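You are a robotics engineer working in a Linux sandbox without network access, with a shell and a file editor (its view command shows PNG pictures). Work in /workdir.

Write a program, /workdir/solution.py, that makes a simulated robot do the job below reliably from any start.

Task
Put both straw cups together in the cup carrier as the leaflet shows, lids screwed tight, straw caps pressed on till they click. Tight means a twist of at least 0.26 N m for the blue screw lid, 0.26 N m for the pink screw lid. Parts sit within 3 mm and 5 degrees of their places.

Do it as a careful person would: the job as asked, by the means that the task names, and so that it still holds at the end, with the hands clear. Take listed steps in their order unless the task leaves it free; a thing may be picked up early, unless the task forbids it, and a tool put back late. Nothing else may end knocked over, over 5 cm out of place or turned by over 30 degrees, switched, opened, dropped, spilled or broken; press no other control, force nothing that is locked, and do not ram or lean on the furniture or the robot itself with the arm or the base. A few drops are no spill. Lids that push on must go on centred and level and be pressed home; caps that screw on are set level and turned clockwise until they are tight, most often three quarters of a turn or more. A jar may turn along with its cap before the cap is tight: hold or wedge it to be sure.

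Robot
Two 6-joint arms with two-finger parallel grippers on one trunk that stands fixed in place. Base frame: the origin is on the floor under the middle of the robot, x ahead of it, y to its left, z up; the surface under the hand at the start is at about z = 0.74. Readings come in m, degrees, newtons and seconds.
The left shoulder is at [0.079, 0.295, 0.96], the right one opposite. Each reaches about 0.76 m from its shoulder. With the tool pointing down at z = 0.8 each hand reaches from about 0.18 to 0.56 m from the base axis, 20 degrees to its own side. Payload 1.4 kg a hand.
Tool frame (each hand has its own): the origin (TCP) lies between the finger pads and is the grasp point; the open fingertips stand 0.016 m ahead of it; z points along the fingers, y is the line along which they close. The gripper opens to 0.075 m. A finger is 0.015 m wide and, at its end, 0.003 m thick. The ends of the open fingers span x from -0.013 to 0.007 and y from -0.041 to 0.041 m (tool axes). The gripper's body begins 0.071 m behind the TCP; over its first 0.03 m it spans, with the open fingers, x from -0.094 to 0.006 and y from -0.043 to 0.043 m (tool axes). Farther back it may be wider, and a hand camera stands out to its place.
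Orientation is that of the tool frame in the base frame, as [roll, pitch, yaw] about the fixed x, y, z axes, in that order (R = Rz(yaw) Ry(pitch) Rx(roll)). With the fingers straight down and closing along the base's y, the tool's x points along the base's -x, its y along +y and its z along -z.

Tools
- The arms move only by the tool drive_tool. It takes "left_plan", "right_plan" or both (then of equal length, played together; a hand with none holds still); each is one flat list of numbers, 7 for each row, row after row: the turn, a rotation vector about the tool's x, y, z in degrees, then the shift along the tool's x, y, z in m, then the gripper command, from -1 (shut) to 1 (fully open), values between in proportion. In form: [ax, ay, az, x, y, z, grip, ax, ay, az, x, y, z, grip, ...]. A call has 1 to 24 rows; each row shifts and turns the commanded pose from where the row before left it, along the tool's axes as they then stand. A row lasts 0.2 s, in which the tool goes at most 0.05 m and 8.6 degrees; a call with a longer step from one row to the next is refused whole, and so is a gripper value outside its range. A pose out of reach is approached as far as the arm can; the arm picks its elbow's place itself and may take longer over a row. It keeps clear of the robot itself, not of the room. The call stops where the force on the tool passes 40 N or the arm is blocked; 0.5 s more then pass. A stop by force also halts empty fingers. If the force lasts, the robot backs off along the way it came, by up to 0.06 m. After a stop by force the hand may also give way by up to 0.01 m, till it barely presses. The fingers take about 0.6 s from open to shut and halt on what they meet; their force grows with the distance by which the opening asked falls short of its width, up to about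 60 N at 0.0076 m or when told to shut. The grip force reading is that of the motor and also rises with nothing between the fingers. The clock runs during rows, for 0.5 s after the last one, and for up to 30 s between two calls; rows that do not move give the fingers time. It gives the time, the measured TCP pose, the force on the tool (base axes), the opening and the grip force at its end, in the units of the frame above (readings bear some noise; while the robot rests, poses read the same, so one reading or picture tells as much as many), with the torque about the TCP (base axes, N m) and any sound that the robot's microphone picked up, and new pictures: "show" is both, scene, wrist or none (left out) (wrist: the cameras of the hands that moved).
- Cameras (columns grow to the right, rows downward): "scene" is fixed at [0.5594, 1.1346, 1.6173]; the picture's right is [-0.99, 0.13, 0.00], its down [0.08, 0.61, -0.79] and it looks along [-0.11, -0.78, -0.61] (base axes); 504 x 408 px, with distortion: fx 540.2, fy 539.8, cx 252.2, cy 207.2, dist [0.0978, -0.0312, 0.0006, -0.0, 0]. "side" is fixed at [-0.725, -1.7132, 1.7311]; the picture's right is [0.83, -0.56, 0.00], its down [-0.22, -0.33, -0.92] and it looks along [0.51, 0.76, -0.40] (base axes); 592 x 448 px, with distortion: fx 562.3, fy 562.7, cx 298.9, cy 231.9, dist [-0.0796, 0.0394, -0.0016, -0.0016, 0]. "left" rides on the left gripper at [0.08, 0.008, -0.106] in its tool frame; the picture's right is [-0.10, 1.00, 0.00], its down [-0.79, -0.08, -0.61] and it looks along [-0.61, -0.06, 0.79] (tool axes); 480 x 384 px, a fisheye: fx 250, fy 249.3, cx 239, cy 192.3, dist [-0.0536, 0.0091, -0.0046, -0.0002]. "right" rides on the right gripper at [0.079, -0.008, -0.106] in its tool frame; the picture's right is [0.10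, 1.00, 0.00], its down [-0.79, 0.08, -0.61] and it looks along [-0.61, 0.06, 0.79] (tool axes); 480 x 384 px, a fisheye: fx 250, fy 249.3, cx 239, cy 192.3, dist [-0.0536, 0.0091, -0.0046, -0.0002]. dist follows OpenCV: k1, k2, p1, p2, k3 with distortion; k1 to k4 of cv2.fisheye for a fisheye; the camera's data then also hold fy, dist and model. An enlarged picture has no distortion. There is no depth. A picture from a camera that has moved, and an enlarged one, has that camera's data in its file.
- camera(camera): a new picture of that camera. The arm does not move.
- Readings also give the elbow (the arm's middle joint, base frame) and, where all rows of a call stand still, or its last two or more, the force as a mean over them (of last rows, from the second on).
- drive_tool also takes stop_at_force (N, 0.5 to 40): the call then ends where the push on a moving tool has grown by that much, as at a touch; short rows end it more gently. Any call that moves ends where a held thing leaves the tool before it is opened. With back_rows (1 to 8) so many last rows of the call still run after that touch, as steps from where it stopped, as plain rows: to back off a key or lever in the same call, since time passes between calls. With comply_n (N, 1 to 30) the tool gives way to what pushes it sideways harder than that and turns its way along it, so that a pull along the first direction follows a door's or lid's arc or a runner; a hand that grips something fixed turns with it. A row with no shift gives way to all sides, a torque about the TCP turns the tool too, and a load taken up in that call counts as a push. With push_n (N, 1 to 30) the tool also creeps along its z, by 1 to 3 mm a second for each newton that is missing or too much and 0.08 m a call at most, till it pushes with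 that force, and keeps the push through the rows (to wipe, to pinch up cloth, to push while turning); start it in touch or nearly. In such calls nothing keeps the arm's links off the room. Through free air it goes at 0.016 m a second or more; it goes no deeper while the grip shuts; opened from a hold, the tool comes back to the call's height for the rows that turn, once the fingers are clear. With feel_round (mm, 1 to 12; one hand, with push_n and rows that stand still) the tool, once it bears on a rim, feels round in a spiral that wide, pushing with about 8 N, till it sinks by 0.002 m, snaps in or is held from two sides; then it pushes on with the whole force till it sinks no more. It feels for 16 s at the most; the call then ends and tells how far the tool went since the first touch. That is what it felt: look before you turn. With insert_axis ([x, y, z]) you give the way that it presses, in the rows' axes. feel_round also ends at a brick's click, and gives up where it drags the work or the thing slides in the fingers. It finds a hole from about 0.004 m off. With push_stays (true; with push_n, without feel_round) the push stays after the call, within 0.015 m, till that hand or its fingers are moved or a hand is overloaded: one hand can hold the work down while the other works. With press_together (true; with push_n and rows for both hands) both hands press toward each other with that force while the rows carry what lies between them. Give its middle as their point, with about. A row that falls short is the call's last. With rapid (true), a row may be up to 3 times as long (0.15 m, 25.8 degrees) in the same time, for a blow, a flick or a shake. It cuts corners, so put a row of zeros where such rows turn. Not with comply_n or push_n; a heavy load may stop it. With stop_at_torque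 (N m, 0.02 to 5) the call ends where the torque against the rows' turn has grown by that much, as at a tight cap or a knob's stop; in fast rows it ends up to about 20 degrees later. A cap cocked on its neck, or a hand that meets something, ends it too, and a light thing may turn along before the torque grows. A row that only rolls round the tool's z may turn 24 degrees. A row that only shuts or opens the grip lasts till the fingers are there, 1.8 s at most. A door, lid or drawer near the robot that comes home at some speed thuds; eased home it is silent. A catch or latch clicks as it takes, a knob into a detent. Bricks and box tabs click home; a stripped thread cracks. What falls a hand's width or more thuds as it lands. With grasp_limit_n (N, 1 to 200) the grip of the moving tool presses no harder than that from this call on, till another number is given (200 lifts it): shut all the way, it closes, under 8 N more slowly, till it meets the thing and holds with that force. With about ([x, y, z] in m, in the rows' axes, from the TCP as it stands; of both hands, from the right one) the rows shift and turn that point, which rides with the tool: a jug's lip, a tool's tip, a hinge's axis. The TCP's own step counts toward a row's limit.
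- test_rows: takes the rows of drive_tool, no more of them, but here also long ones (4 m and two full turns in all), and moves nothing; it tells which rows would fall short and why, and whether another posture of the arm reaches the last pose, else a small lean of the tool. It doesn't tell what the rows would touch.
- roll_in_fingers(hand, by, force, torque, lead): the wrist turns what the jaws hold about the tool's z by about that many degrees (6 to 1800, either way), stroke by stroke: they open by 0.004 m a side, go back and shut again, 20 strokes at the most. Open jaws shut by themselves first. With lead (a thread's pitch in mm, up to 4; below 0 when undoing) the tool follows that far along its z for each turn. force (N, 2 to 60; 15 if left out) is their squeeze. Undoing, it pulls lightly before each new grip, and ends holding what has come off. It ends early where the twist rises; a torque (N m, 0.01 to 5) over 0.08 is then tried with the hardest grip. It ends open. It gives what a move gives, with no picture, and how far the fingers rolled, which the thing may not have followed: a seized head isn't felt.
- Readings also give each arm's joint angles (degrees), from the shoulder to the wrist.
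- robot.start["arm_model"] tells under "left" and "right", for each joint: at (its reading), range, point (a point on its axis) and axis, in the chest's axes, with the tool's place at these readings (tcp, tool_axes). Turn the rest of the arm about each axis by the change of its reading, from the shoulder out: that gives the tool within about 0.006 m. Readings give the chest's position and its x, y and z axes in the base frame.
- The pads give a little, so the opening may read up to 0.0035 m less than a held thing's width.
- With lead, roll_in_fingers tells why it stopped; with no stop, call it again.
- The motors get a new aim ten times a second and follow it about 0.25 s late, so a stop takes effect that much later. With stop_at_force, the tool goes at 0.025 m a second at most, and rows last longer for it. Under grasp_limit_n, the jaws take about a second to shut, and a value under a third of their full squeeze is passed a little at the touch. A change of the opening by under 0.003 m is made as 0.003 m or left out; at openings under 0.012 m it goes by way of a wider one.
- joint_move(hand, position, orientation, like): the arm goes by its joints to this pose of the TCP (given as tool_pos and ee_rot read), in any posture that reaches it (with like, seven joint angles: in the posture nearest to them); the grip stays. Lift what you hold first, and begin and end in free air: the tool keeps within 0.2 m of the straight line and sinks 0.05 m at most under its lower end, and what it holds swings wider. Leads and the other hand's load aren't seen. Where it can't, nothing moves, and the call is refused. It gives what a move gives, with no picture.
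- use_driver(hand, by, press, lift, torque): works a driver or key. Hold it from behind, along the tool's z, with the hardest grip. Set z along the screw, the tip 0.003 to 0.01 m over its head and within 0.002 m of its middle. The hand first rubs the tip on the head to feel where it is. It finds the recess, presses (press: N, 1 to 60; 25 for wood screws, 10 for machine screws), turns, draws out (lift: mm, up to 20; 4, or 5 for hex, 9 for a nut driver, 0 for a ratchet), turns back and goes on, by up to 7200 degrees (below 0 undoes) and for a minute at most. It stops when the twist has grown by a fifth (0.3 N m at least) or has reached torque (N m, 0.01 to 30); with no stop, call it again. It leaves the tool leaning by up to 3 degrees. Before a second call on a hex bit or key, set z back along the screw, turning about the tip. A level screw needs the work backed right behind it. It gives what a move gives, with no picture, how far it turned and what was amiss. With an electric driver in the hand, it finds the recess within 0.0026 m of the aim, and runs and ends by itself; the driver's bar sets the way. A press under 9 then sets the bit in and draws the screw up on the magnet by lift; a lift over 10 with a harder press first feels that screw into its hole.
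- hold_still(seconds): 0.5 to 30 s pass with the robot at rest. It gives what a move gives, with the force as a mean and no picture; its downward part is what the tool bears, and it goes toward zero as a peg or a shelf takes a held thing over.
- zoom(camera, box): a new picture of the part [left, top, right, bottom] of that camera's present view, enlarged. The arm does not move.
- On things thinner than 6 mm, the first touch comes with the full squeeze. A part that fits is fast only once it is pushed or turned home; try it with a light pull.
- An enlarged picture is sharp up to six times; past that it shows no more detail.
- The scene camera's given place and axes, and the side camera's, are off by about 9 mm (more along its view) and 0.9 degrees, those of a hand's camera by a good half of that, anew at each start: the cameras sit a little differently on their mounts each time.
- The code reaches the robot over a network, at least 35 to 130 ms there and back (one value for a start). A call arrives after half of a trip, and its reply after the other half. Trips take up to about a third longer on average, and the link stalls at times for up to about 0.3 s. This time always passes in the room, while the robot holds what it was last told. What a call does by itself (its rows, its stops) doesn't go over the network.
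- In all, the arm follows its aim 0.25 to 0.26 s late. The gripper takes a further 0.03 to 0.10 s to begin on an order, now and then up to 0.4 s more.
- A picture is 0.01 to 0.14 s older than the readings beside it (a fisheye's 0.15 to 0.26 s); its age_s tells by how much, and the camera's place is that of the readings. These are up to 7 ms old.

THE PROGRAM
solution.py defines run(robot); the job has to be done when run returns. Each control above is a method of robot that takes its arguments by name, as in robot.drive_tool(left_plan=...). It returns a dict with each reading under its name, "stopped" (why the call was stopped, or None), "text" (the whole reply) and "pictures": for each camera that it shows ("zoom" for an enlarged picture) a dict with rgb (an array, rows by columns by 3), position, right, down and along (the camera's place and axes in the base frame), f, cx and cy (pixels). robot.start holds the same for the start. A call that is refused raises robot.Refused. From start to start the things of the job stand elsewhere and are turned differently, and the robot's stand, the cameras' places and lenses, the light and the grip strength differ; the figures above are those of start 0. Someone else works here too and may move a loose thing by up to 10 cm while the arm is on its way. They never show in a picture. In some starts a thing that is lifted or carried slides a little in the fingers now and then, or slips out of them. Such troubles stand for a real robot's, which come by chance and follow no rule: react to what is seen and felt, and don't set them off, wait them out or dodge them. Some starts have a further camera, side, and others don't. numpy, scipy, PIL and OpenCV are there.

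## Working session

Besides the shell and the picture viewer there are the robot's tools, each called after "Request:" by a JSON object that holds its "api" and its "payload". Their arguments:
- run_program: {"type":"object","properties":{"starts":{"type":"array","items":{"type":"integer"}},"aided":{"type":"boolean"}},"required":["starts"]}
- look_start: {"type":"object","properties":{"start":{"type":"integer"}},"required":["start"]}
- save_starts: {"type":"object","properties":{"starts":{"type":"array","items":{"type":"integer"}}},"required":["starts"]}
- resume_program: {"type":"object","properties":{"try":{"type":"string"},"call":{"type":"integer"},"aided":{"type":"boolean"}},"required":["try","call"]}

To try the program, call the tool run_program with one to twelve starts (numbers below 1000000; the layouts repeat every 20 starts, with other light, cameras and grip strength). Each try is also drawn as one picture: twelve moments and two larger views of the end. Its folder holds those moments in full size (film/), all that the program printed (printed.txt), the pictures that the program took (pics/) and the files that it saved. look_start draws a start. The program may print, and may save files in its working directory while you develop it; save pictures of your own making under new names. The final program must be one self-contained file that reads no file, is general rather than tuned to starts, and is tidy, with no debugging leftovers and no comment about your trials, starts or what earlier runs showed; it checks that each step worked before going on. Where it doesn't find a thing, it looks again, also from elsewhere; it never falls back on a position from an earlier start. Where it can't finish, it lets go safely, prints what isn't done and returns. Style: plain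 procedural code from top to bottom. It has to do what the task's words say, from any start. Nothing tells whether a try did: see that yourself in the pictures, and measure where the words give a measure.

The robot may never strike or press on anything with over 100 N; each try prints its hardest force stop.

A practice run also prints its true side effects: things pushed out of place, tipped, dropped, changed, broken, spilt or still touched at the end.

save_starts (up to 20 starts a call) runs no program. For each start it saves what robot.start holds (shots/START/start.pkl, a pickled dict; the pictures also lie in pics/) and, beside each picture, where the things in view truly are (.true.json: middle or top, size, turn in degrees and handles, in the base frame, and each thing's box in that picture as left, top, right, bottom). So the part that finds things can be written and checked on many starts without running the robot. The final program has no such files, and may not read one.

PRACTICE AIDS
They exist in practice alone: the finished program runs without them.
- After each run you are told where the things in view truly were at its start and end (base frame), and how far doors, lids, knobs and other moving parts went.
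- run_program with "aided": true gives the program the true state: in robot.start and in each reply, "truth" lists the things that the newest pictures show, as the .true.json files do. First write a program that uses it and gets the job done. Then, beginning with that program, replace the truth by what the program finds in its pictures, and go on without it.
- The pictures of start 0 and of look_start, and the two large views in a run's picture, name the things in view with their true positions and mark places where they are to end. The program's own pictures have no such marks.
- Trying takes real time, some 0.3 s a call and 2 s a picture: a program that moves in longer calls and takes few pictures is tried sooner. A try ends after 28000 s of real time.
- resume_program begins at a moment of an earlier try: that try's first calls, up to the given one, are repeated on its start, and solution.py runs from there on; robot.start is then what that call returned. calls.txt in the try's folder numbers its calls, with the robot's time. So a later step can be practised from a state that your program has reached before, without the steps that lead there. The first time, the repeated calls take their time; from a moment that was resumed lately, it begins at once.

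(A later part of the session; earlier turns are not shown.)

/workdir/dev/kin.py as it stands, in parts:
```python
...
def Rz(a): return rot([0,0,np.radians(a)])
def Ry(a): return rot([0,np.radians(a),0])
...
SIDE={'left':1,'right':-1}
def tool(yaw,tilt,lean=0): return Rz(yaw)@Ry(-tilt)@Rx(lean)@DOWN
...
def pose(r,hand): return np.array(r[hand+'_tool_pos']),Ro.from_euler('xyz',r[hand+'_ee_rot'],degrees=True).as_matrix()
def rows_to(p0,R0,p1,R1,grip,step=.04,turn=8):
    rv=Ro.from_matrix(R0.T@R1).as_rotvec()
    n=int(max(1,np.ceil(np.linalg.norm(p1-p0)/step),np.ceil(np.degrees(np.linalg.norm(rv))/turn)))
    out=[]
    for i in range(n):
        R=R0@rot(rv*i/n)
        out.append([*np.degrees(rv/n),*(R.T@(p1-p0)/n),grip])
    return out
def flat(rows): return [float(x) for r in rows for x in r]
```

View /workdir/v/z.png

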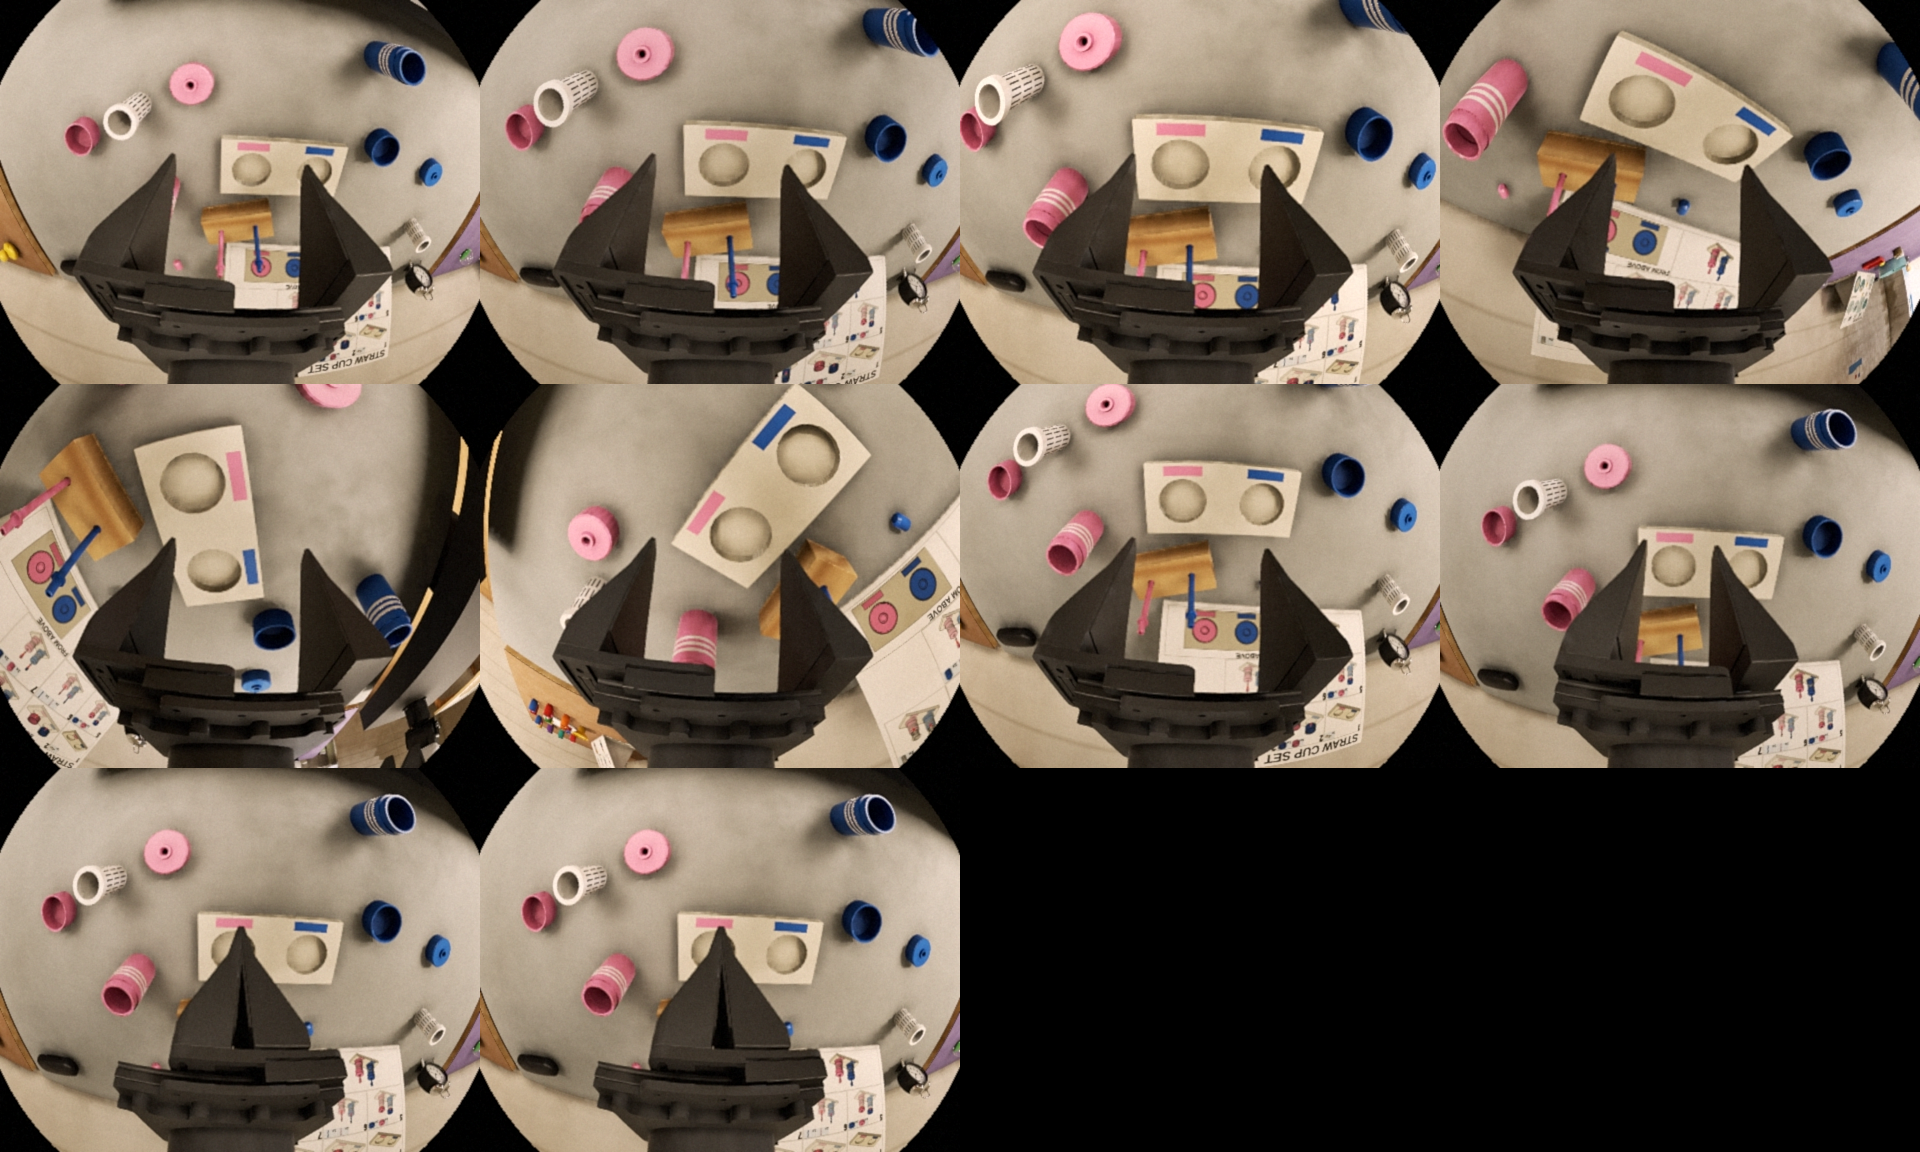

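```bash
cd /workdir; cat > dev/cam.py <<'E'
import cv2
def axes(pic): return np.array([pic['right'],pic['down'],pic['along']]).T
def proj_c(pic,P):
    P=np.atleast_2d(P); f=pic['f']; fy=pic.get('fy',f); m=pic.get('model')
    if m=='fisheye':
        r=np.hypot(P[:,0],P[:,1])+1e-12; t=np.arctan2(r,P[:,2]); k=pic['dist']; t2=t*t
        s=t*(1+t2*(k[0]+t2*(k[1]+t2*(k[2]+t2*k[3]))))/r; x,y=P[:,0]*s,P[:,1]*s
    else:
        x,y=P[:,0]/P[:,2],P[:,1]/P[:,2]
        if m=='radial':
            k=pic['dist']; r2=x*x+y*y; s=1+r2*(k[0]+r2*(k[1]+r2*k[4]))
            x,y=x*s+2*k[2]*x*y+k[3]*(r2+2*x*x),y*s+k[2]*(r2+2*y*y)+2*k[3]*x*y
    return np.stack([f*x+pic['cx'],fy*y+pic['cy']],1)
def proj(pic,P): return proj_c(pic,(np.atleast_2d(P)-pic['position'])@axes(pic))
E
cat > dev/e2.py <<'E'
def run(robot):
    r=robot.start
    cmd={h:pose(r,h) for h in SIDE}
    log=[]
    last={}
    def go(h,p1,R1,g=1,**kw):
        t=time.time()
        p,R=cmd[h]; p1=np.array(p1)
        rows=rows_to(p,R,p1,R1,g)+[[0]*6+[g]]
        r=robot.drive_tool(**{h+'_plan':flat(rows)},show='wrist',**kw)
        cmd[h]=p1,R1
        pm,Rm=pose(r,h)
        print('t',r['time_s'],'cmd',p1,'err',(pm-p1)*1000,np.degrees(Ro.from_matrix(Rm@R1.T).as_rotvec()),r['stopped'],'%.1f'%(time.time()-t))
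        log.append(r); last[h]=r['pictures'][h]
        return r
    def zoom(h,P,rad,name):
        pic=last[h]; uv=proj(pic,P)[0]; s=250*rad/np.linalg.norm(P-pic['position'])
        box=[max(0,uv[0]-s),max(0,uv[1]-s),min(480,uv[0]+s),min(384,uv[1]+s)]
        try:
            z=robot.zoom(camera=h,box=[int(b) for b in box]); z['name']=name; z['box']=box; log.append(z); print(name,box,z['text'])
        except robot.Refused as e: print(name,e)
    h='right'
    go(h,[.33,-.33,.92],tool(0,0))
    zoom(h,[.32,-.282,.755],.055,'lid'); zoom(h,[.351,-.365,.779],.065,'basket'); zoom(h,[.392,-.474,.756],.055,'bumper')
    go(h,[.41,-.36,.90],tool(0,0))
    zoom(h,[.351,-.365,.779],.06,'basket'); zoom(h,[.32,-.282,.755],.055,'lid')
    go(h,[.42,-.46,.86],tool(-20,0))
    zoom(h,[.392,-.474,.756],.055,'bumper');zoom(h,[.494,-.336,.787],.075,'cup')
    go(h,[.46,-.40,.92],tool(-20,10))
    go(h,[.53,-.34,.90],tool(0,25))
    zoom(h,[.494,-.336,.787],.075,'cup'); zoom(h,[.569,-.237,.85],.04,'straw')
    go(h,[.56,-.335,.90],tool(0,25))
    zoom(h,[.494,-.336,.787],.07,'cup'); zoom(h,[.569,-.237,.85],.04,'straw');zoom(h,[.569,-.237,.81],.09,'straw')
    go(h,[.50,-.25,.94],tool(15,25))
    go(h,[.50,-.18,.87],tool(15,20))
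    zoom(h,[.452,-.19,.75],.06,'pocket');zoom(h,[.452,-.14,.75],.13,'carrier');zoom(h,[.555,-.178,.81],.08,'straw');zoom(h,[.594,-.058,.749],.03,'cap')
    go(h,[.47,-.10,.90],tool(25,20))
    go(h,[.56,-.07,.83],tool(25,35))
    zoom(h,[.594,-.058,.749],.03,'cap');zoom(h,[.555,-.178,.86],.035,'straw')
    go(h,[.42,-.15,.9],tool(20,0))
    for g in (1,0,-1):
        go(h,*cmd[h],g=g)
        go(h,*cmd[h],g=g)
        z=robot.zoom(camera=h,box=[140,120,340,320]); z['name']='fingers';log.append(z)
    r=robot.camera(camera='scene');log.append(r)
    p=pose(log[-3],h)[0]
    for c in ('scene','side'):
        uv=proj(robot.start['pictures'][c],p+[0,0,.06])[0]
        z=robot.zoom(camera=c,box=[int(x) for x in [uv[0]-75,uv[1]-65,uv[0]+75,uv[1]+55]]);z['name']='hand';log.append(z)
    pickle.dump(log,open('log.pkl','wb'))
E
cat dev/kin.py dev/cam.py dev/e2.py > solution.py
```

```text
(no output)
```

Request:
{"api": "run_program", "payload": {"starts": [5], "aided": true}}

```text
start 5: the program ran to its end; ended at 27 s after 41 calls; force stops 0; side effects: none; picture: runs/004_start5/film.png
truly, at the start (base frame, m): cup carrier middle [0.452, -0.14, 0.748], turned -90.0 degrees; blue bumper middle [0.394, 0.027, 0.756], turned 171.0 degrees; blue cup middle [0.245, -0.013, 0.787], turned -27.0 degrees; fruit basket middle [0.591, 0.222, 0.779], turned -90.0 degrees; blue straw middle [0.555, -0.178, 0.81], turned 13.0 degrees; pink bumper middle [0.392, -0.474, 0.756], turned 13.0 degrees; pink cup middle [0.494, -0.336, 0.787], turned -178.0 degrees; fruit basket middle [0.351, -0.365, 0.779], turned -154.0 degrees; pink straw middle [0.569, -0.237, 0.81], turned 13.0 degrees; blue screw lid middle [0.434, 0.191, 0.755], turned 141.0 degrees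; blue straw cap middle [0.594, -0.058, 0.749], turned 21.0 degrees; pink screw lid middle [0.32, -0.282, 0.755], turned -159.0 degrees; pink straw cap middle [0.717, -0.339, 0.749], turned 11.0 degrees; straw stand middle [0.562, -0.208, 0.76], turned -77.0 degrees
truly, at the end (base frame, m): cup carrier middle [0.452, -0.14, 0.748], turned -90.0 degrees; blue bumper middle [0.394, 0.027, 0.756], turned 171.0 degrees; blue cup middle [0.245, -0.013, 0.787], turned -27.0 degrees; fruit basket middle [0.591, 0.222, 0.779], turned -90.0 degrees; blue straw middle [0.555, -0.178, 0.81], turned 13.0 degrees; pink bumper middle [0.392, -0.474, 0.756], turned 13.0 degrees; pink cup middle [0.494, -0.336, 0.787], turned -178.0 degrees; fruit basket middle [0.351, -0.365, 0.779], turned -154.0 degrees; pink straw middle [0.569, -0.237, 0.81], turned 13.0 degrees; blue screw lid middle [0.434, 0.191, 0.755], turned 141.0 degrees; blue straw cap middle [0.594, -0.058, 0.749], turned 21.0 degrees; pink screw lid middle [0.32, -0.282, 0.755], turned -159.0 degrees; pink straw cap middle [0.717, -0.339, 0.749], turned 11.0 degrees; straw stand middle [0.562, -0.208, 0.76], turned -77.0 degrees; leaflet middle [0.749, -0.025, 0.873], turned -95.0 degrees
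-1.  -2.2  5.3] [-0.0898 -0.7001  0.0572] None 2.8
cup [np.float64(162.43973663650573), 0, np.float64(350.6323157135655), np.float64(90.504836547868)] 1.74 times; it has an f, cx and cy of its own
straw [np.float64(318.95425704660016), np.float64(95.14177628124511), np.float64(417.43359752017835), np.float64(193.62111675482325)] 2.94 times; it has an f, cx and cy of its own
straw [np.float64(257.7976059667111), np.float64(10.232334859611953), np.float64(455.0354548006703), np.float64(207.4701836935712)] 0.86 times; it has an f, cx and cy of its own
t 12.1 cmd [ 0.5  -0.25  0.94] err [ 2.  -0.8 -3.1] [-0.1641  0.267  -0.542 ] None 4.1
t 13.6 cmd [ 0.5  -0.18  0.87] err [-2.8 -1.2  3.6] [0.1814 0.0491 0.3684] None 3.9
pocket [np.float64(180.89901391779546), 0, np.float64(326.57978234298713), np.float64(99.79828449324785)] 2.34 times; it has an f, cx and cy of its own
carrier [np.float64(160.33506398930976), 0, np.float64(457.7406669785888), np.float64(198.74624727443853)] 0.74 times; it has an f, cx and cy of its own
straw [np.float64(128.19193542324243), np.float64(69.90496727014872), np.float64(313.9981296531754), np.float64(255.71116150008166)] 2.17 times; it has an f, cx and cy of its own
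cap [np.float64(281.99192924571446), np.float64(144.04747135481662), np.float64(328.30692499921815), np.float64(190.36246710832032)] 7.16 times; it has an f, cx and cy of its own
t 15.6 cmd [ 0.47 -0.1   0.9 ] err [-1.7 -1.4 -7.9] [-0.1266  0.9348  0.4004] None 3.9
t 17.0 cmd [ 0.56 -0.07  0.83] err [-4.1 -0.6  3.9] [-0.2007  0.2376 -0.2571] None 3.7
cap [np.float64(199.63493638146338), np.float64(71.12309266960031), np.float64(271.5525964873919), np.float64(143.04075277552886)] 5.61 times; it has an f, cx and cy of its own
straw [0, np.float64(125.79629020598668), np.float64(96.59179913627202), np.float64(270.45689992471017)] 1.81 times; it has an f, cx and cy of its own
t 19.2 cmd [ 0.42 -0.15  0.9 ] err [-3.5 -0.1 -9.2] [-0.4291  1.4408  0.7986] None 4.4
t 20.3 cmd [ 0.42 -0.15  0.9 ] err [-3.4 -0.1 -9.1] [-0.3931  1.3474  0.6987] None 3.6
t 21.5 cmd [ 0.42 -0.15  0.9 ] err [-3.3 -0.1 -8.9] [-0.3931  1.3474  0.6987] None 3.3
t 22.9 cmd [ 0.42 -0.15  0.9 ] err [-3.2  0.  -8.8] [-0.3943  1.3471  0.7987] None 5.6
t 24.0 cmd [ 0.42 -0.15  0.9 ] err [-3.1  0.1 -8.7] [-0.3931  1.3474  0.6987] None 4.8
t 25.6 cmd [ 0.42 -0.15  0.9 ] err [-2.4 -0.1 -7.4] [-0.3205  1.1607  0.3989] None 3.4
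t 26.6 cmd [ 0.42 -0.15  0.9 ] err [-2.4 -0.1 -7.3] [-0.286   1.0669  0.399 ] None 4.7
```

```bash
cd /workdir; cat > dev/mont.py <<'E'
import cv2,sys,numpy as np
def mont(ims,out,cols=4,size=480,labels=None):
    cs=[]
    for i,im in enumerate(ims):
        s=size/max(im.shape[:2]); im=cv2.resize(im,None,fx=s,fy=s,interpolation=cv2.INTER_AREA if s<1 else cv2.INTER_CUBIC)
        c=np.zeros((size,size,3),np.uint8); c[:im.shape[0],:im.shape[1]]=im[:size,:size]
        if labels: cv2.putText(c,str(labels[i]),(3,14),0,.5,(0,255,255),1)
        cs.append(c)
    while len(cs)%cols: cs.append(cs[0]*0)
    cv2.imwrite(out,np.vstack([np.hstack(cs[i:i+cols]) for i in range(0,len(cs),cols)]))
if __name__=='__main__':
    fs=sys.argv[4:]
    mont([cv2.imread(f) for f in fs],sys.argv[1],int(sys.argv[2]),int(sys.argv[3]),[f.split('/')[-1] for f in fs])
E
fs=$(ls runs/004_start5/pics/*zoom.png); python3 dev/mont.py v/z.png 4 480 $(echo "$fs" | head -12);python3 dev/mont.py v/z2.png 4 480 $(echo "$fs" | tail -n +13)
```

```text
(no output)
```

View /workdir/v/z.png

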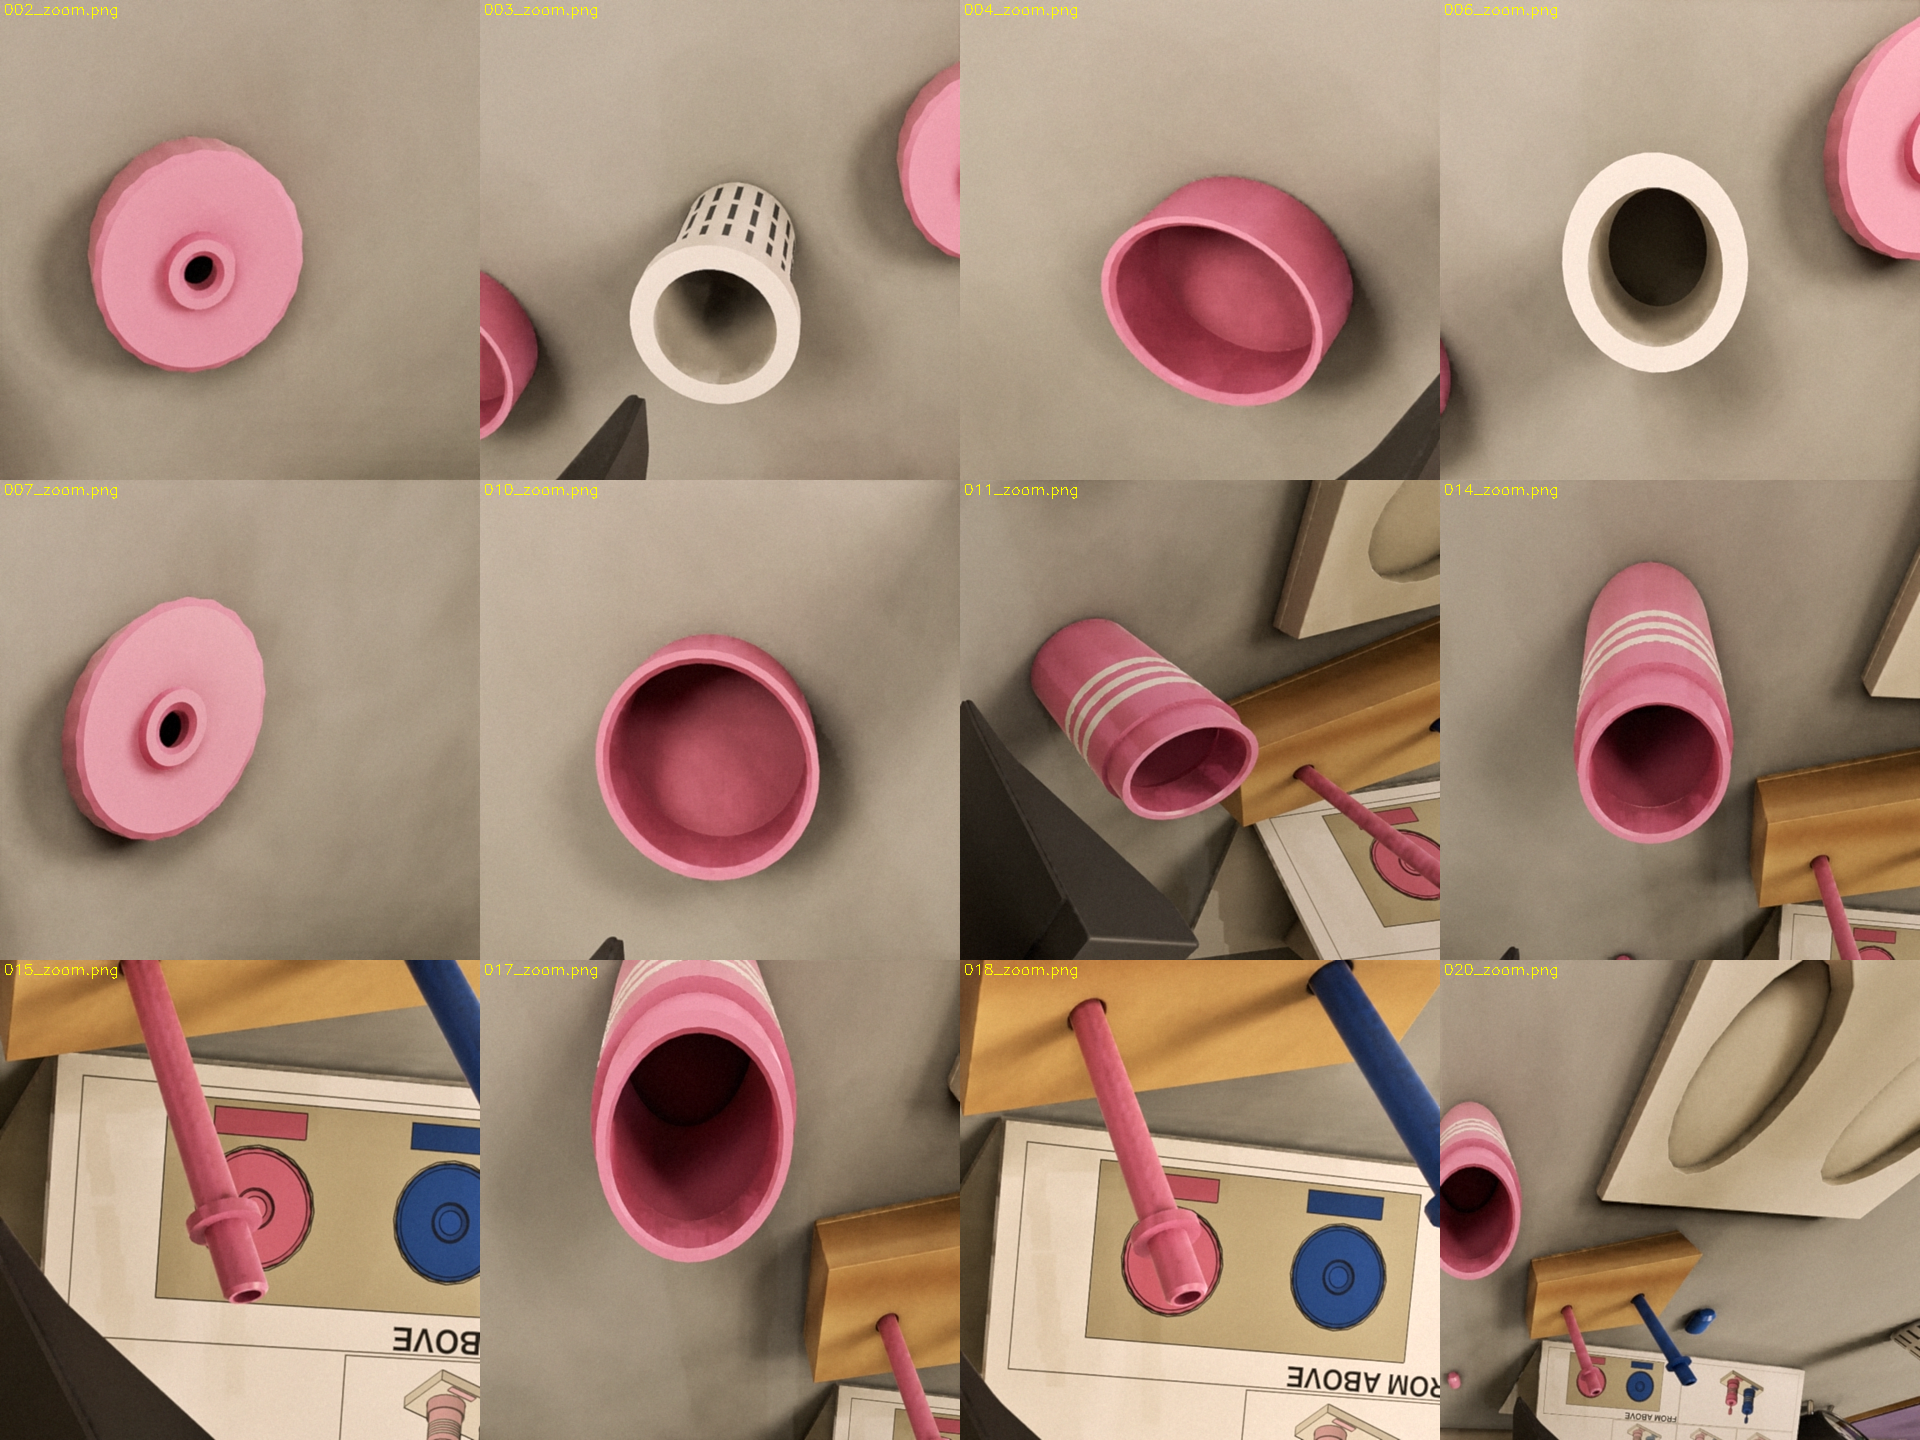

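View /workdir/v/z2.png

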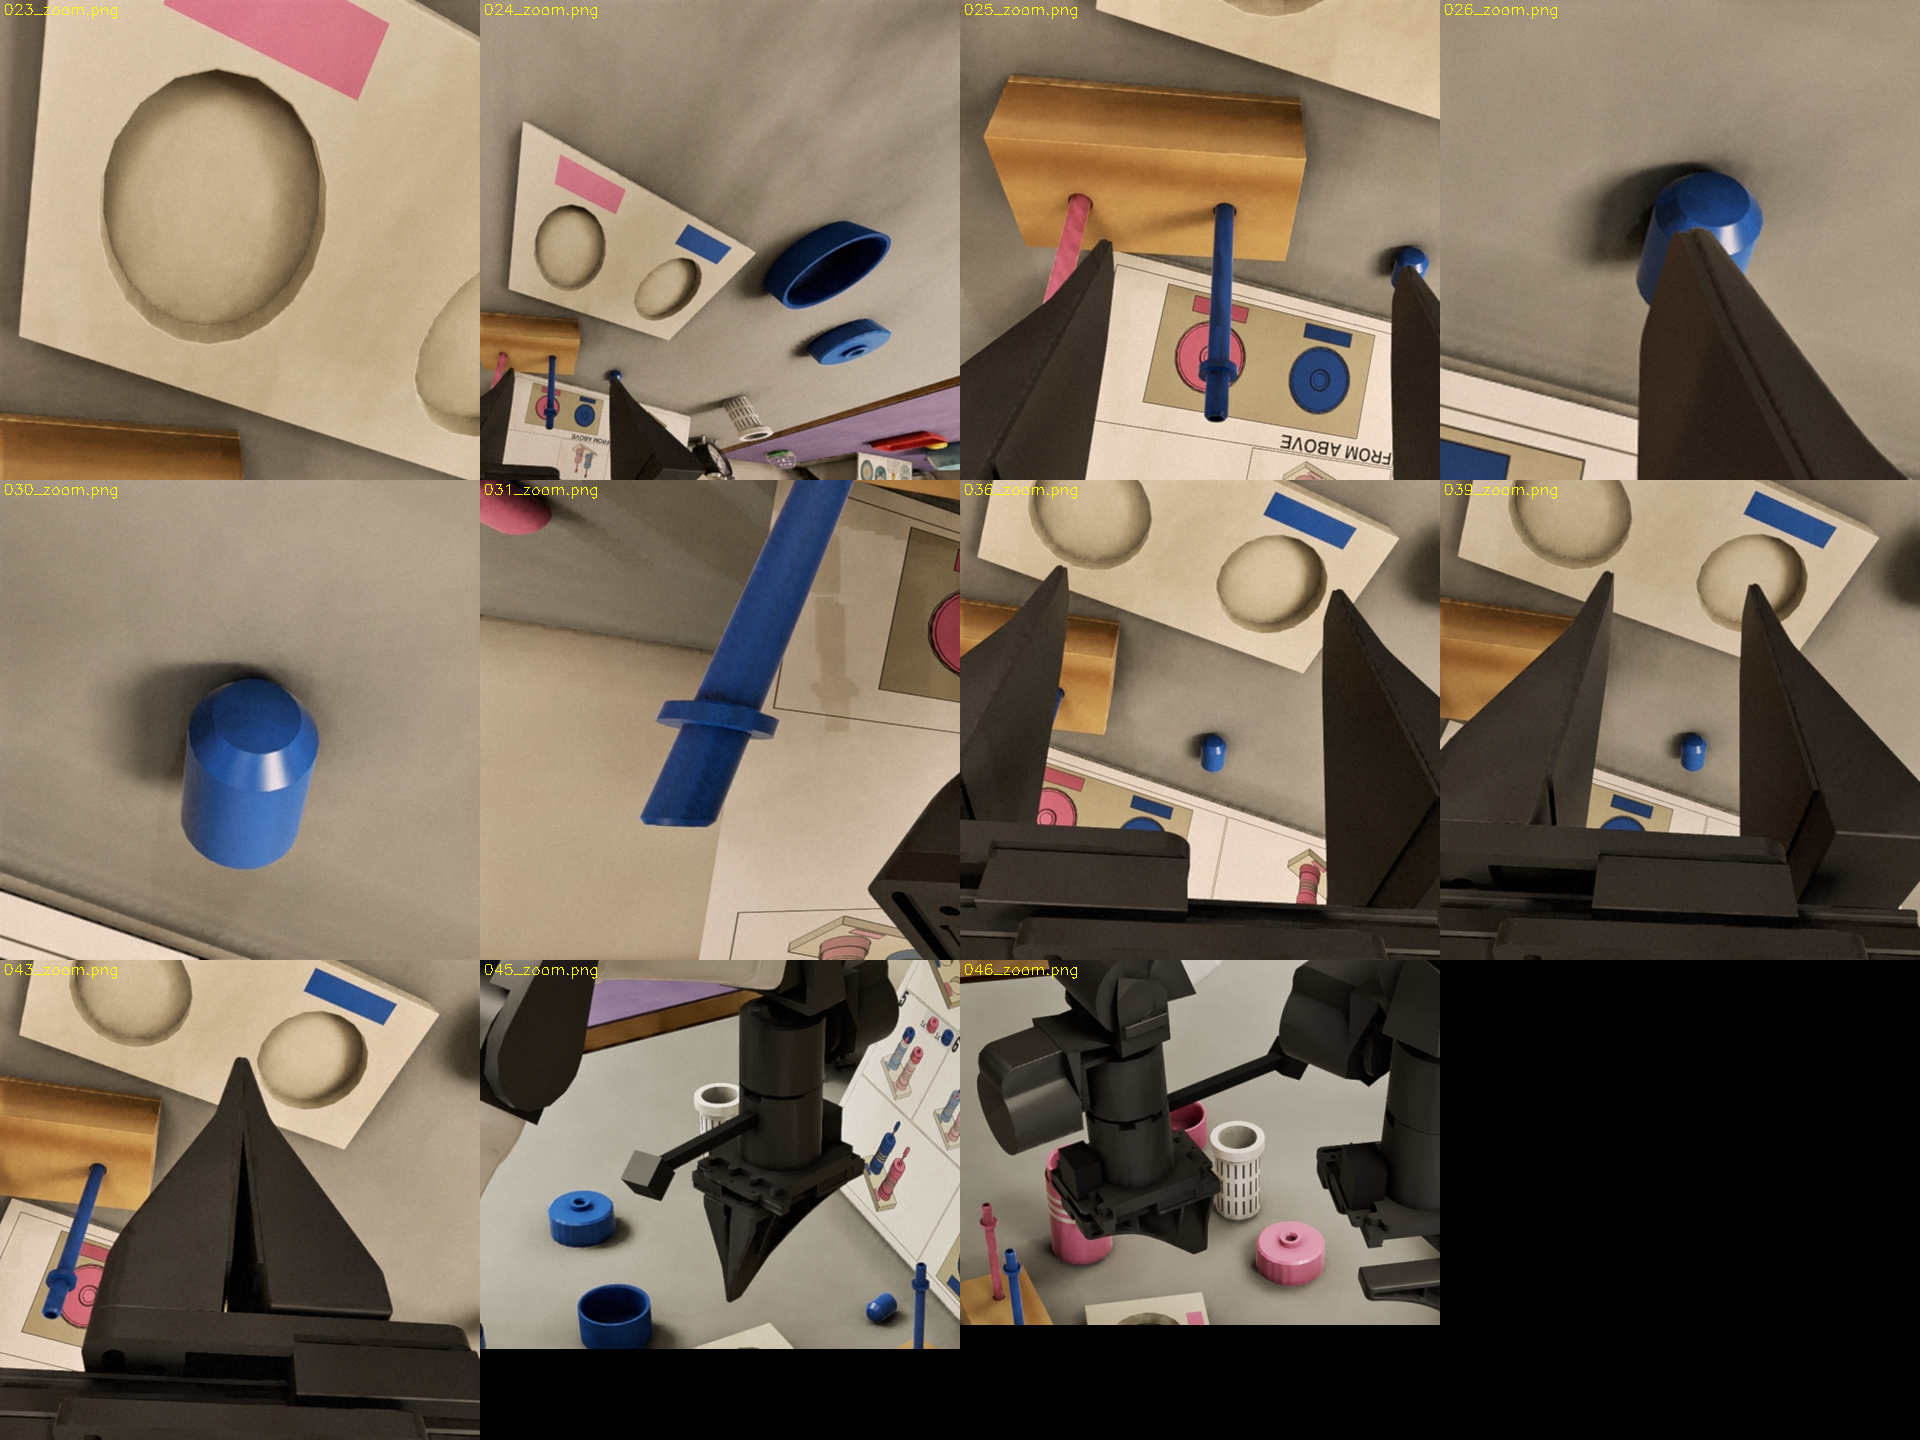

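```bash
cd /workdir
cat > dev/fit0.py <<'E'
import sys; sys.path.insert(0,'/workdir/dev')
exec(open('/workdir/dev/kin.py').read()); exec(open('/workdir/dev/cam.py').read())
from scipy.optimize import least_squares
from scipy.ndimage import map_coordinates
from mont import mont
D0=dict(bR=29.4,br=26.6,bh=32,bf=3,bc=1, cR=26,cn=23.8,cr=20.6,ch=94,cs=80,cc=1.5,s0=52,sw=3,sp=6,
 kF=23,kR=18.5,kr=16.5,kh=79,kf=71, lR=28.3,lT=27,lh=24,lc=22.8,lb=8,lr=5,lH=30,
 tR=4.3,tC=7,t0=112,t1=114.5,tH=130,tT=3.6,tc=129,pR=9,pT=5.5,pc=20.5,pH=24,
 X=100,Y=49,H=16.6,px=50,py=6,pr=30.8,pd=4,ax=22,ay0=-43,ay1=-31, SX=60,SY=30,SH=40)
def shape(kind,d):
    g=type('o',(),d)
    if kind=='bumper':
        prof=[(0,0),(g.bR-g.bc,0),(g.bR,g.bc),(g.bR,g.bh),(g.br,g.bh),(g.br,g.bf),(0,g.bf)]
        circ=[(g.bR,g.bc),(g.bR,g.bh),(g.br,g.bh)]; limb=[(g.bR,g.bc,g.bh)]
    if kind=='cup':
        prof=[(0,0),(g.cR-g.cc,0),(g.cR,g.cc),(g.cR,g.cs),(g.cn,g.cs),(g.cn,g.ch),(g.cr,g.ch),(g.cr,3),(0,3)]
        circ=[(g.cR,g.cc),(g.cR,g.cs),(g.cn,g.ch),(g.cr,g.ch)]+[(g.cR,g.s0+k*g.sp+w) for k in range(3) for w in(0,g.sw)]; limb=[(g.cR,g.cc,g.cs),(g.cn,g.cs,g.ch)]
    if kind=='basket':
        prof=[(0,0),(g.kR,0),(g.kR,g.kf),(g.kF,g.kf),(g.kF,g.kh),(g.kr,g.kh),(g.kr,2),(0,2)]
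        circ=[(g.kR,0),(g.kF,g.kf),(g.kF,g.kh),(g.kr,g.kh)]; limb=[(g.kR,0,g.kf),(g.kF,g.kf,g.kh)]
    if kind=='lid':
        prof=[(0,0),(g.lR,0),(g.lR,g.lc),(g.lT,g.lh),(g.lb,g.lh),(g.lb,g.lH),(g.lr,g.lH),(g.lr,10),(0,10)]
        circ=[(g.lR,0),(g.lR,g.lc),(g.lb,g.lH),(g.lr,g.lH),(g.lb,g.lh)]; limb=[(g.lR,0,g.lc)]
    if kind=='straw':
        prof=[(0,0),(g.tR,0),(g.tR,g.t0),(g.tC,g.t0),(g.tC,g.t1),(g.tR,g.t1),(g.tR,g.tc),(g.tT,g.tH),(0,g.tH)]
        circ=[(g.tC,g.t0),(g.tC,g.t1),(g.tT,g.tH)]; limb=[(g.tR,40,g.t0),(g.tR,g.t1,g.tc)]
    if kind=='cap':
        prof=[(0,0),(g.pR,0),(g.pR,g.pc),(g.pT,g.pH),(0,g.pH)]
        circ=[(g.pR,0),(g.pR,g.pc),(g.pT,g.pH)]; limb=[(g.pR,0,g.pc)]
    return prof,circ,limb
def points(kind,d,C):
    P=[];T=[]
    def line(a,b,n):
        a,b=np.array(a,float),np.array(b,float); t=(np.arange(n)+.5)/n
        P.append(a+(b-a)*t[:,None]);T.append(np.tile((b-a)/np.linalg.norm(b-a),(n,1)))
    def circle(r,z,n,c=(0,0)):
        a=np.arange(n)*2*np.pi/n
        P.append(np.stack([r*np.cos(a)+c[0],r*np.sin(a)+c[1],z+0*a],1));T.append(np.stack([-np.sin(a),np.cos(a),0*a],1))
    def rect(x0,x1,y0,y1,z,n,m):
        line((x0,y0,z),(x1,y0,z),n);line((x0,y1,z),(x1,y1,z),n);line((x0,y0,z),(x0,y1,z),m);line((x1,y0,z),(x1,y1,z),m)
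    if kind=='carrier':
        g=type('o',(),d)
        rect(-g.X,g.X,-g.Y,g.Y,g.H,40,20)
        for s in(-1,1):
            circle(g.pr,g.H,48,(s*g.px,g.py)); rect(s*g.px-g.ax,s*g.px+g.ax,g.ay0,g.ay1,g.H+.1,12,4)
    elif kind=='stand':
        g=type('o',(),d); rect(-g.SX,g.SX,-g.SY,g.SY,g.SH,20,10)
    else:
        prof,circ,limb=shape(kind,d)
        for r,z in circ: circle(r,z,48)
        for r,z0,z1 in limb:
            a=np.arctan2(C[1],C[0]); b=np.arccos(min(1,r/np.hypot(C[0],C[1])))
            for s in(-1,1):
                x,y=r*np.cos(a+s*b),r*np.sin(a+s*b); line((x,y,z0),(x,y,z1),12)
    return np.vstack(P),np.vstack(T)
def solid(kind,d):
    if kind in('carrier','stand'):
        X,Y,H=(d['X'],d['Y'],d['H']) if kind=='carrier' else (d['SX'],d['SY'],d['SH'])
        return lambda Q:(abs(Q[...,0])<X-.3)&(abs(Q[...,1])<Y-.3)&(Q[...,2]<H-.3)
    m=np.zeros((1400,400),np.uint8); pr=np.array(shape(kind,d)[0]); pr[pr[:,0]==0,0]=-1
    cv2.fillPoly(m,[np.round(pr*10+[0,20]).astype(np.int32)],1); m=cv2.erode(m,np.ones((5,5),np.uint8))
    return lambda Q:m[np.clip((Q[...,2]*10+20).astype(int),0,1399),np.clip((np.hypot(Q[...,0],Q[...,1])*10).astype(int),0,399)]>0
STEPS=np.r_[np.arange(.5,6,.5),np.arange(6,200,1.5)]
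def visible(W,cp,objs,d):
    u=cp-W; dist=np.linalg.norm(u,axis=1); u=u/dist[:,None]
    Q=W[:,None]+u[:,None]*STEPS[None,:,None]/1000
    ok=np.ones(len(W),bool)
    for o in objs:
        if np.linalg.norm(np.cross(u,o['p']-W),axis=1).min()>.15: continue
        ok&=~solid(o['kind'],d)((Q-o['p'])@o['R']*1000).any(1)
    return ok
def world_pts(o,d,cp):
    P,T=points(o['kind'],d,(cp-o['p'])@o['R']*1000)
    return P@o['R'].T/1000+o['p'],T@o['R'].T
def match(pic,cR,cp,W,T,L,vis):
    Pc=(W-cp)@cR; uv=proj_c(pic,Pc); t=proj_c(pic,Pc+T@cR*1e-4)-uv; t/=np.linalg.norm(t,axis=1)[:,None]+1e-12
    n=np.stack([t[:,1],-t[:,0]],1); h,w=pic['rgb'].shape[:2]
    ok=vis&(Pc[:,2]>.02)&(uv[:,0]>3)&(uv[:,0]<w-4)&(uv[:,1]>3)&(uv[:,1]<h-4)
    if pic.get('model')=='fisheye': ok&=np.hypot(uv[:,0]-pic['cx'],uv[:,1]-pic['cy'])<235
    s=np.arange(-L-1,L+1.01,.5); q=(uv[:,None]+n[:,None]*s[None,:,None]).astype(np.float32)
    if 'sm' not in pic: pic['sm']=cv2.GaussianBlur(np.sqrt(pic['rgb'].astype(np.float32))*16,(0,0),.8)
    v=cv2.remap(pic['sm'],q[...,0],q[...,1],cv2.INTER_LINEAR,borderMode=cv2.BORDER_REPLICATE)
    g=np.linalg.norm(v[:,2:]-v[:,:-2],axis=2); s=s[1:-1]
    pk=np.zeros_like(g,bool); pk[:,1:-1]=(g[:,1:-1]>=g[:,:-2])&(g[:,1:-1]>g[:,2:])
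    sc=np.where(pk,np.sqrt(g)*np.exp(-.5*(s/(.7*L))**2),0); k=np.clip(sc.argmax(1),1,len(s)-2); i=np.arange(len(k))
    a,b,c=g[i,k-1],g[i,k],g[i,k+1]; off=s[k]+.25*(a-c)/np.minimum(a-2*b+c,-1e-6)
    dark=((v.max(2)<135)&(v.max(2)-v.min(2)<20)).mean(1)>.3
    ok&=(sc.max(1)>0)&(b>4)&~dark
    return ok,uv+n*off[:,None],n,uv,np.clip(b/15,0,1)
def objs_from(truth):
    out=[]
    for t in truth:
        n=t['name']; kind=n.split()[-1]; c=np.array(t['centre'])
        if kind=='leaflet': continue
        R=Rz(t['yaw']); p=np.array([c[0],c[1],t['foot_top_z'][0]])
        if kind=='cap': R=Rz(t['yaw'])@Ry(90); p=c-R[:,2]*.012
        out.append(dict(name=n,kind=kind,p=p,R=R))
    return out
def draw(pic,cR,cp,objs,d,sc=2):
    im=cv2.resize(pic['rgb'][:,:,::-1],None,fx=sc,fy=sc,interpolation=cv2.INTER_CUBIC)
    for o in objs:
        W,T=world_pts(o,d,cp); Pc=(W-cp)@cR; ok=visible(W,cp,objs,d)&(Pc[:,2]>.02)
        for u in proj_c(pic,Pc[ok]):
            if abs(u).max()<5000: cv2.circle(im,tuple(np.round(((u+.5)*sc-.5)*16).astype(int)),16,(0,255,0),-1,cv2.LINE_AA,4)
    return im
E
cat > dev/t1.py <<'E'
exec(open('/workdir/dev/fit0.py').read())
import json
log=pickle.load(open('runs/004_start5/log.pkl','rb'))
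print(log[0]['truth'])
objs=objs_from(json.load(open('shots/5/pics/000_scene.true.json'))['things']);print(len(objs))
ims=[]
for r in log:
    if 'right' in r['pictures']:
        pic=r['pictures']['right']; ims.append(draw(pic,axes(pic),pic['position'],objs,D0))
mont(ims[:6],'v/z.png',3,660)
E
python3 dev/t1.py
```

```text
[{'name': 'cup carrier', 'centre': [0.452, -0.14, 0.748], 'size': [0.2, 0.098, 0.017], 'yaw': -90.0, 'tilt': 0, 'foot_top_z': [0.74, 0.757]}, {'name': 'blue bumper', 'centre': [0.394, 0.027, 0.756], 'size': [0.059, 0.059, 0.032], 'yaw': 171.0, 'tilt': 0, 'foot_top_z': [0.74, 0.772]}, {'name': 'blue cup', 'centre': [0.245, -0.013, 0.787], 'size': [0.052, 0.052, 0.094], 'yaw': -27.0, 'tilt': 0, 'foot_top_z': [0.74, 0.834]}, {'name': 'fruit basket', 'centre': [0.591, 0.222, 0.779], 'size': [0.046, 0.046, 0.079], 'yaw': -90.0, 'tilt': 0, 'foot_top_z': [0.74, 0.819]}, {'name': 'blue straw', 'centre': [0.555, -0.178, 0.81], 'size': [0.014, 0.014, 0.13], 'yaw': 13.0, 'tilt': 0, 'foot_top_z': [0.745, 0.875]}, {'name': 'pink bumper', 'centre': [0.392, -0.474, 0.756], 'size': [0.059, 0.059, 0.032], 'yaw': 13.0, 'tilt': 0, 'foot_top_z': [0.74, 0.772]}, {'name': 'pink cup', 'centre': [0.494, -0.336, 0.787], 'size': [0.052, 0.052, 0.094], 'yaw': -178.0, 'tilt': 0, 'foot_top_z': [0.74, 0.834]}, {'name': 'fruit basket', 'centre': [0.351, -0.365, 0.779], 'size': [0.046, 0.046, 0.079], 'yaw': -154.0, 'tilt': 0, 'foot_top_z': [0.74, 0.819]}, {'name': 'pink straw', 'centre': [0.569, -0.237, 0.81], 'size': [0.014, 0.014, 0.13], 'yaw': 13.0, 'tilt': 0, 'foot_top_z': [0.745, 0.875]}, {'name': 'blue screw lid', 'centre': [0.434, 0.191, 0.755], 'size': [0.057, 0.057, 0.03], 'yaw': 141.0, 'tilt': 0, 'foot_top_z': [0.74, 0.77]}, {'name': 'blue straw cap', 'centre': [0.594, -0.058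, 0.749], 'size': [0.018, 0.018, 0.024], 'yaw': 21.0, 'tilt': 89, 'foot_top_z': [0.74, 0.758]}, {'name': 'pink screw lid', 'centre': [0.32, -0.282, 0.755], 'size': [0.057, 0.057, 0.03], 'yaw': -159.0, 'tilt': 0, 'foot_top_z': [0.74, 0.77]}, {'name': 'pink straw cap', 'centre': [0.717, -0.339, 0.749], 'size': [0.018, 0.018, 0.024], 'yaw': 11.0, 'tilt': 89, 'foot_top_z': [0.74, 0.758]}, {'name': 'straw stand', 'centre': [0.562, -0.208, 0.76], 'size': [0.12, 0.06, 0.04], 'yaw': -77.0, 'tilt': 0, 'foot_top_z': [0.74, 0.78]}]
14
```

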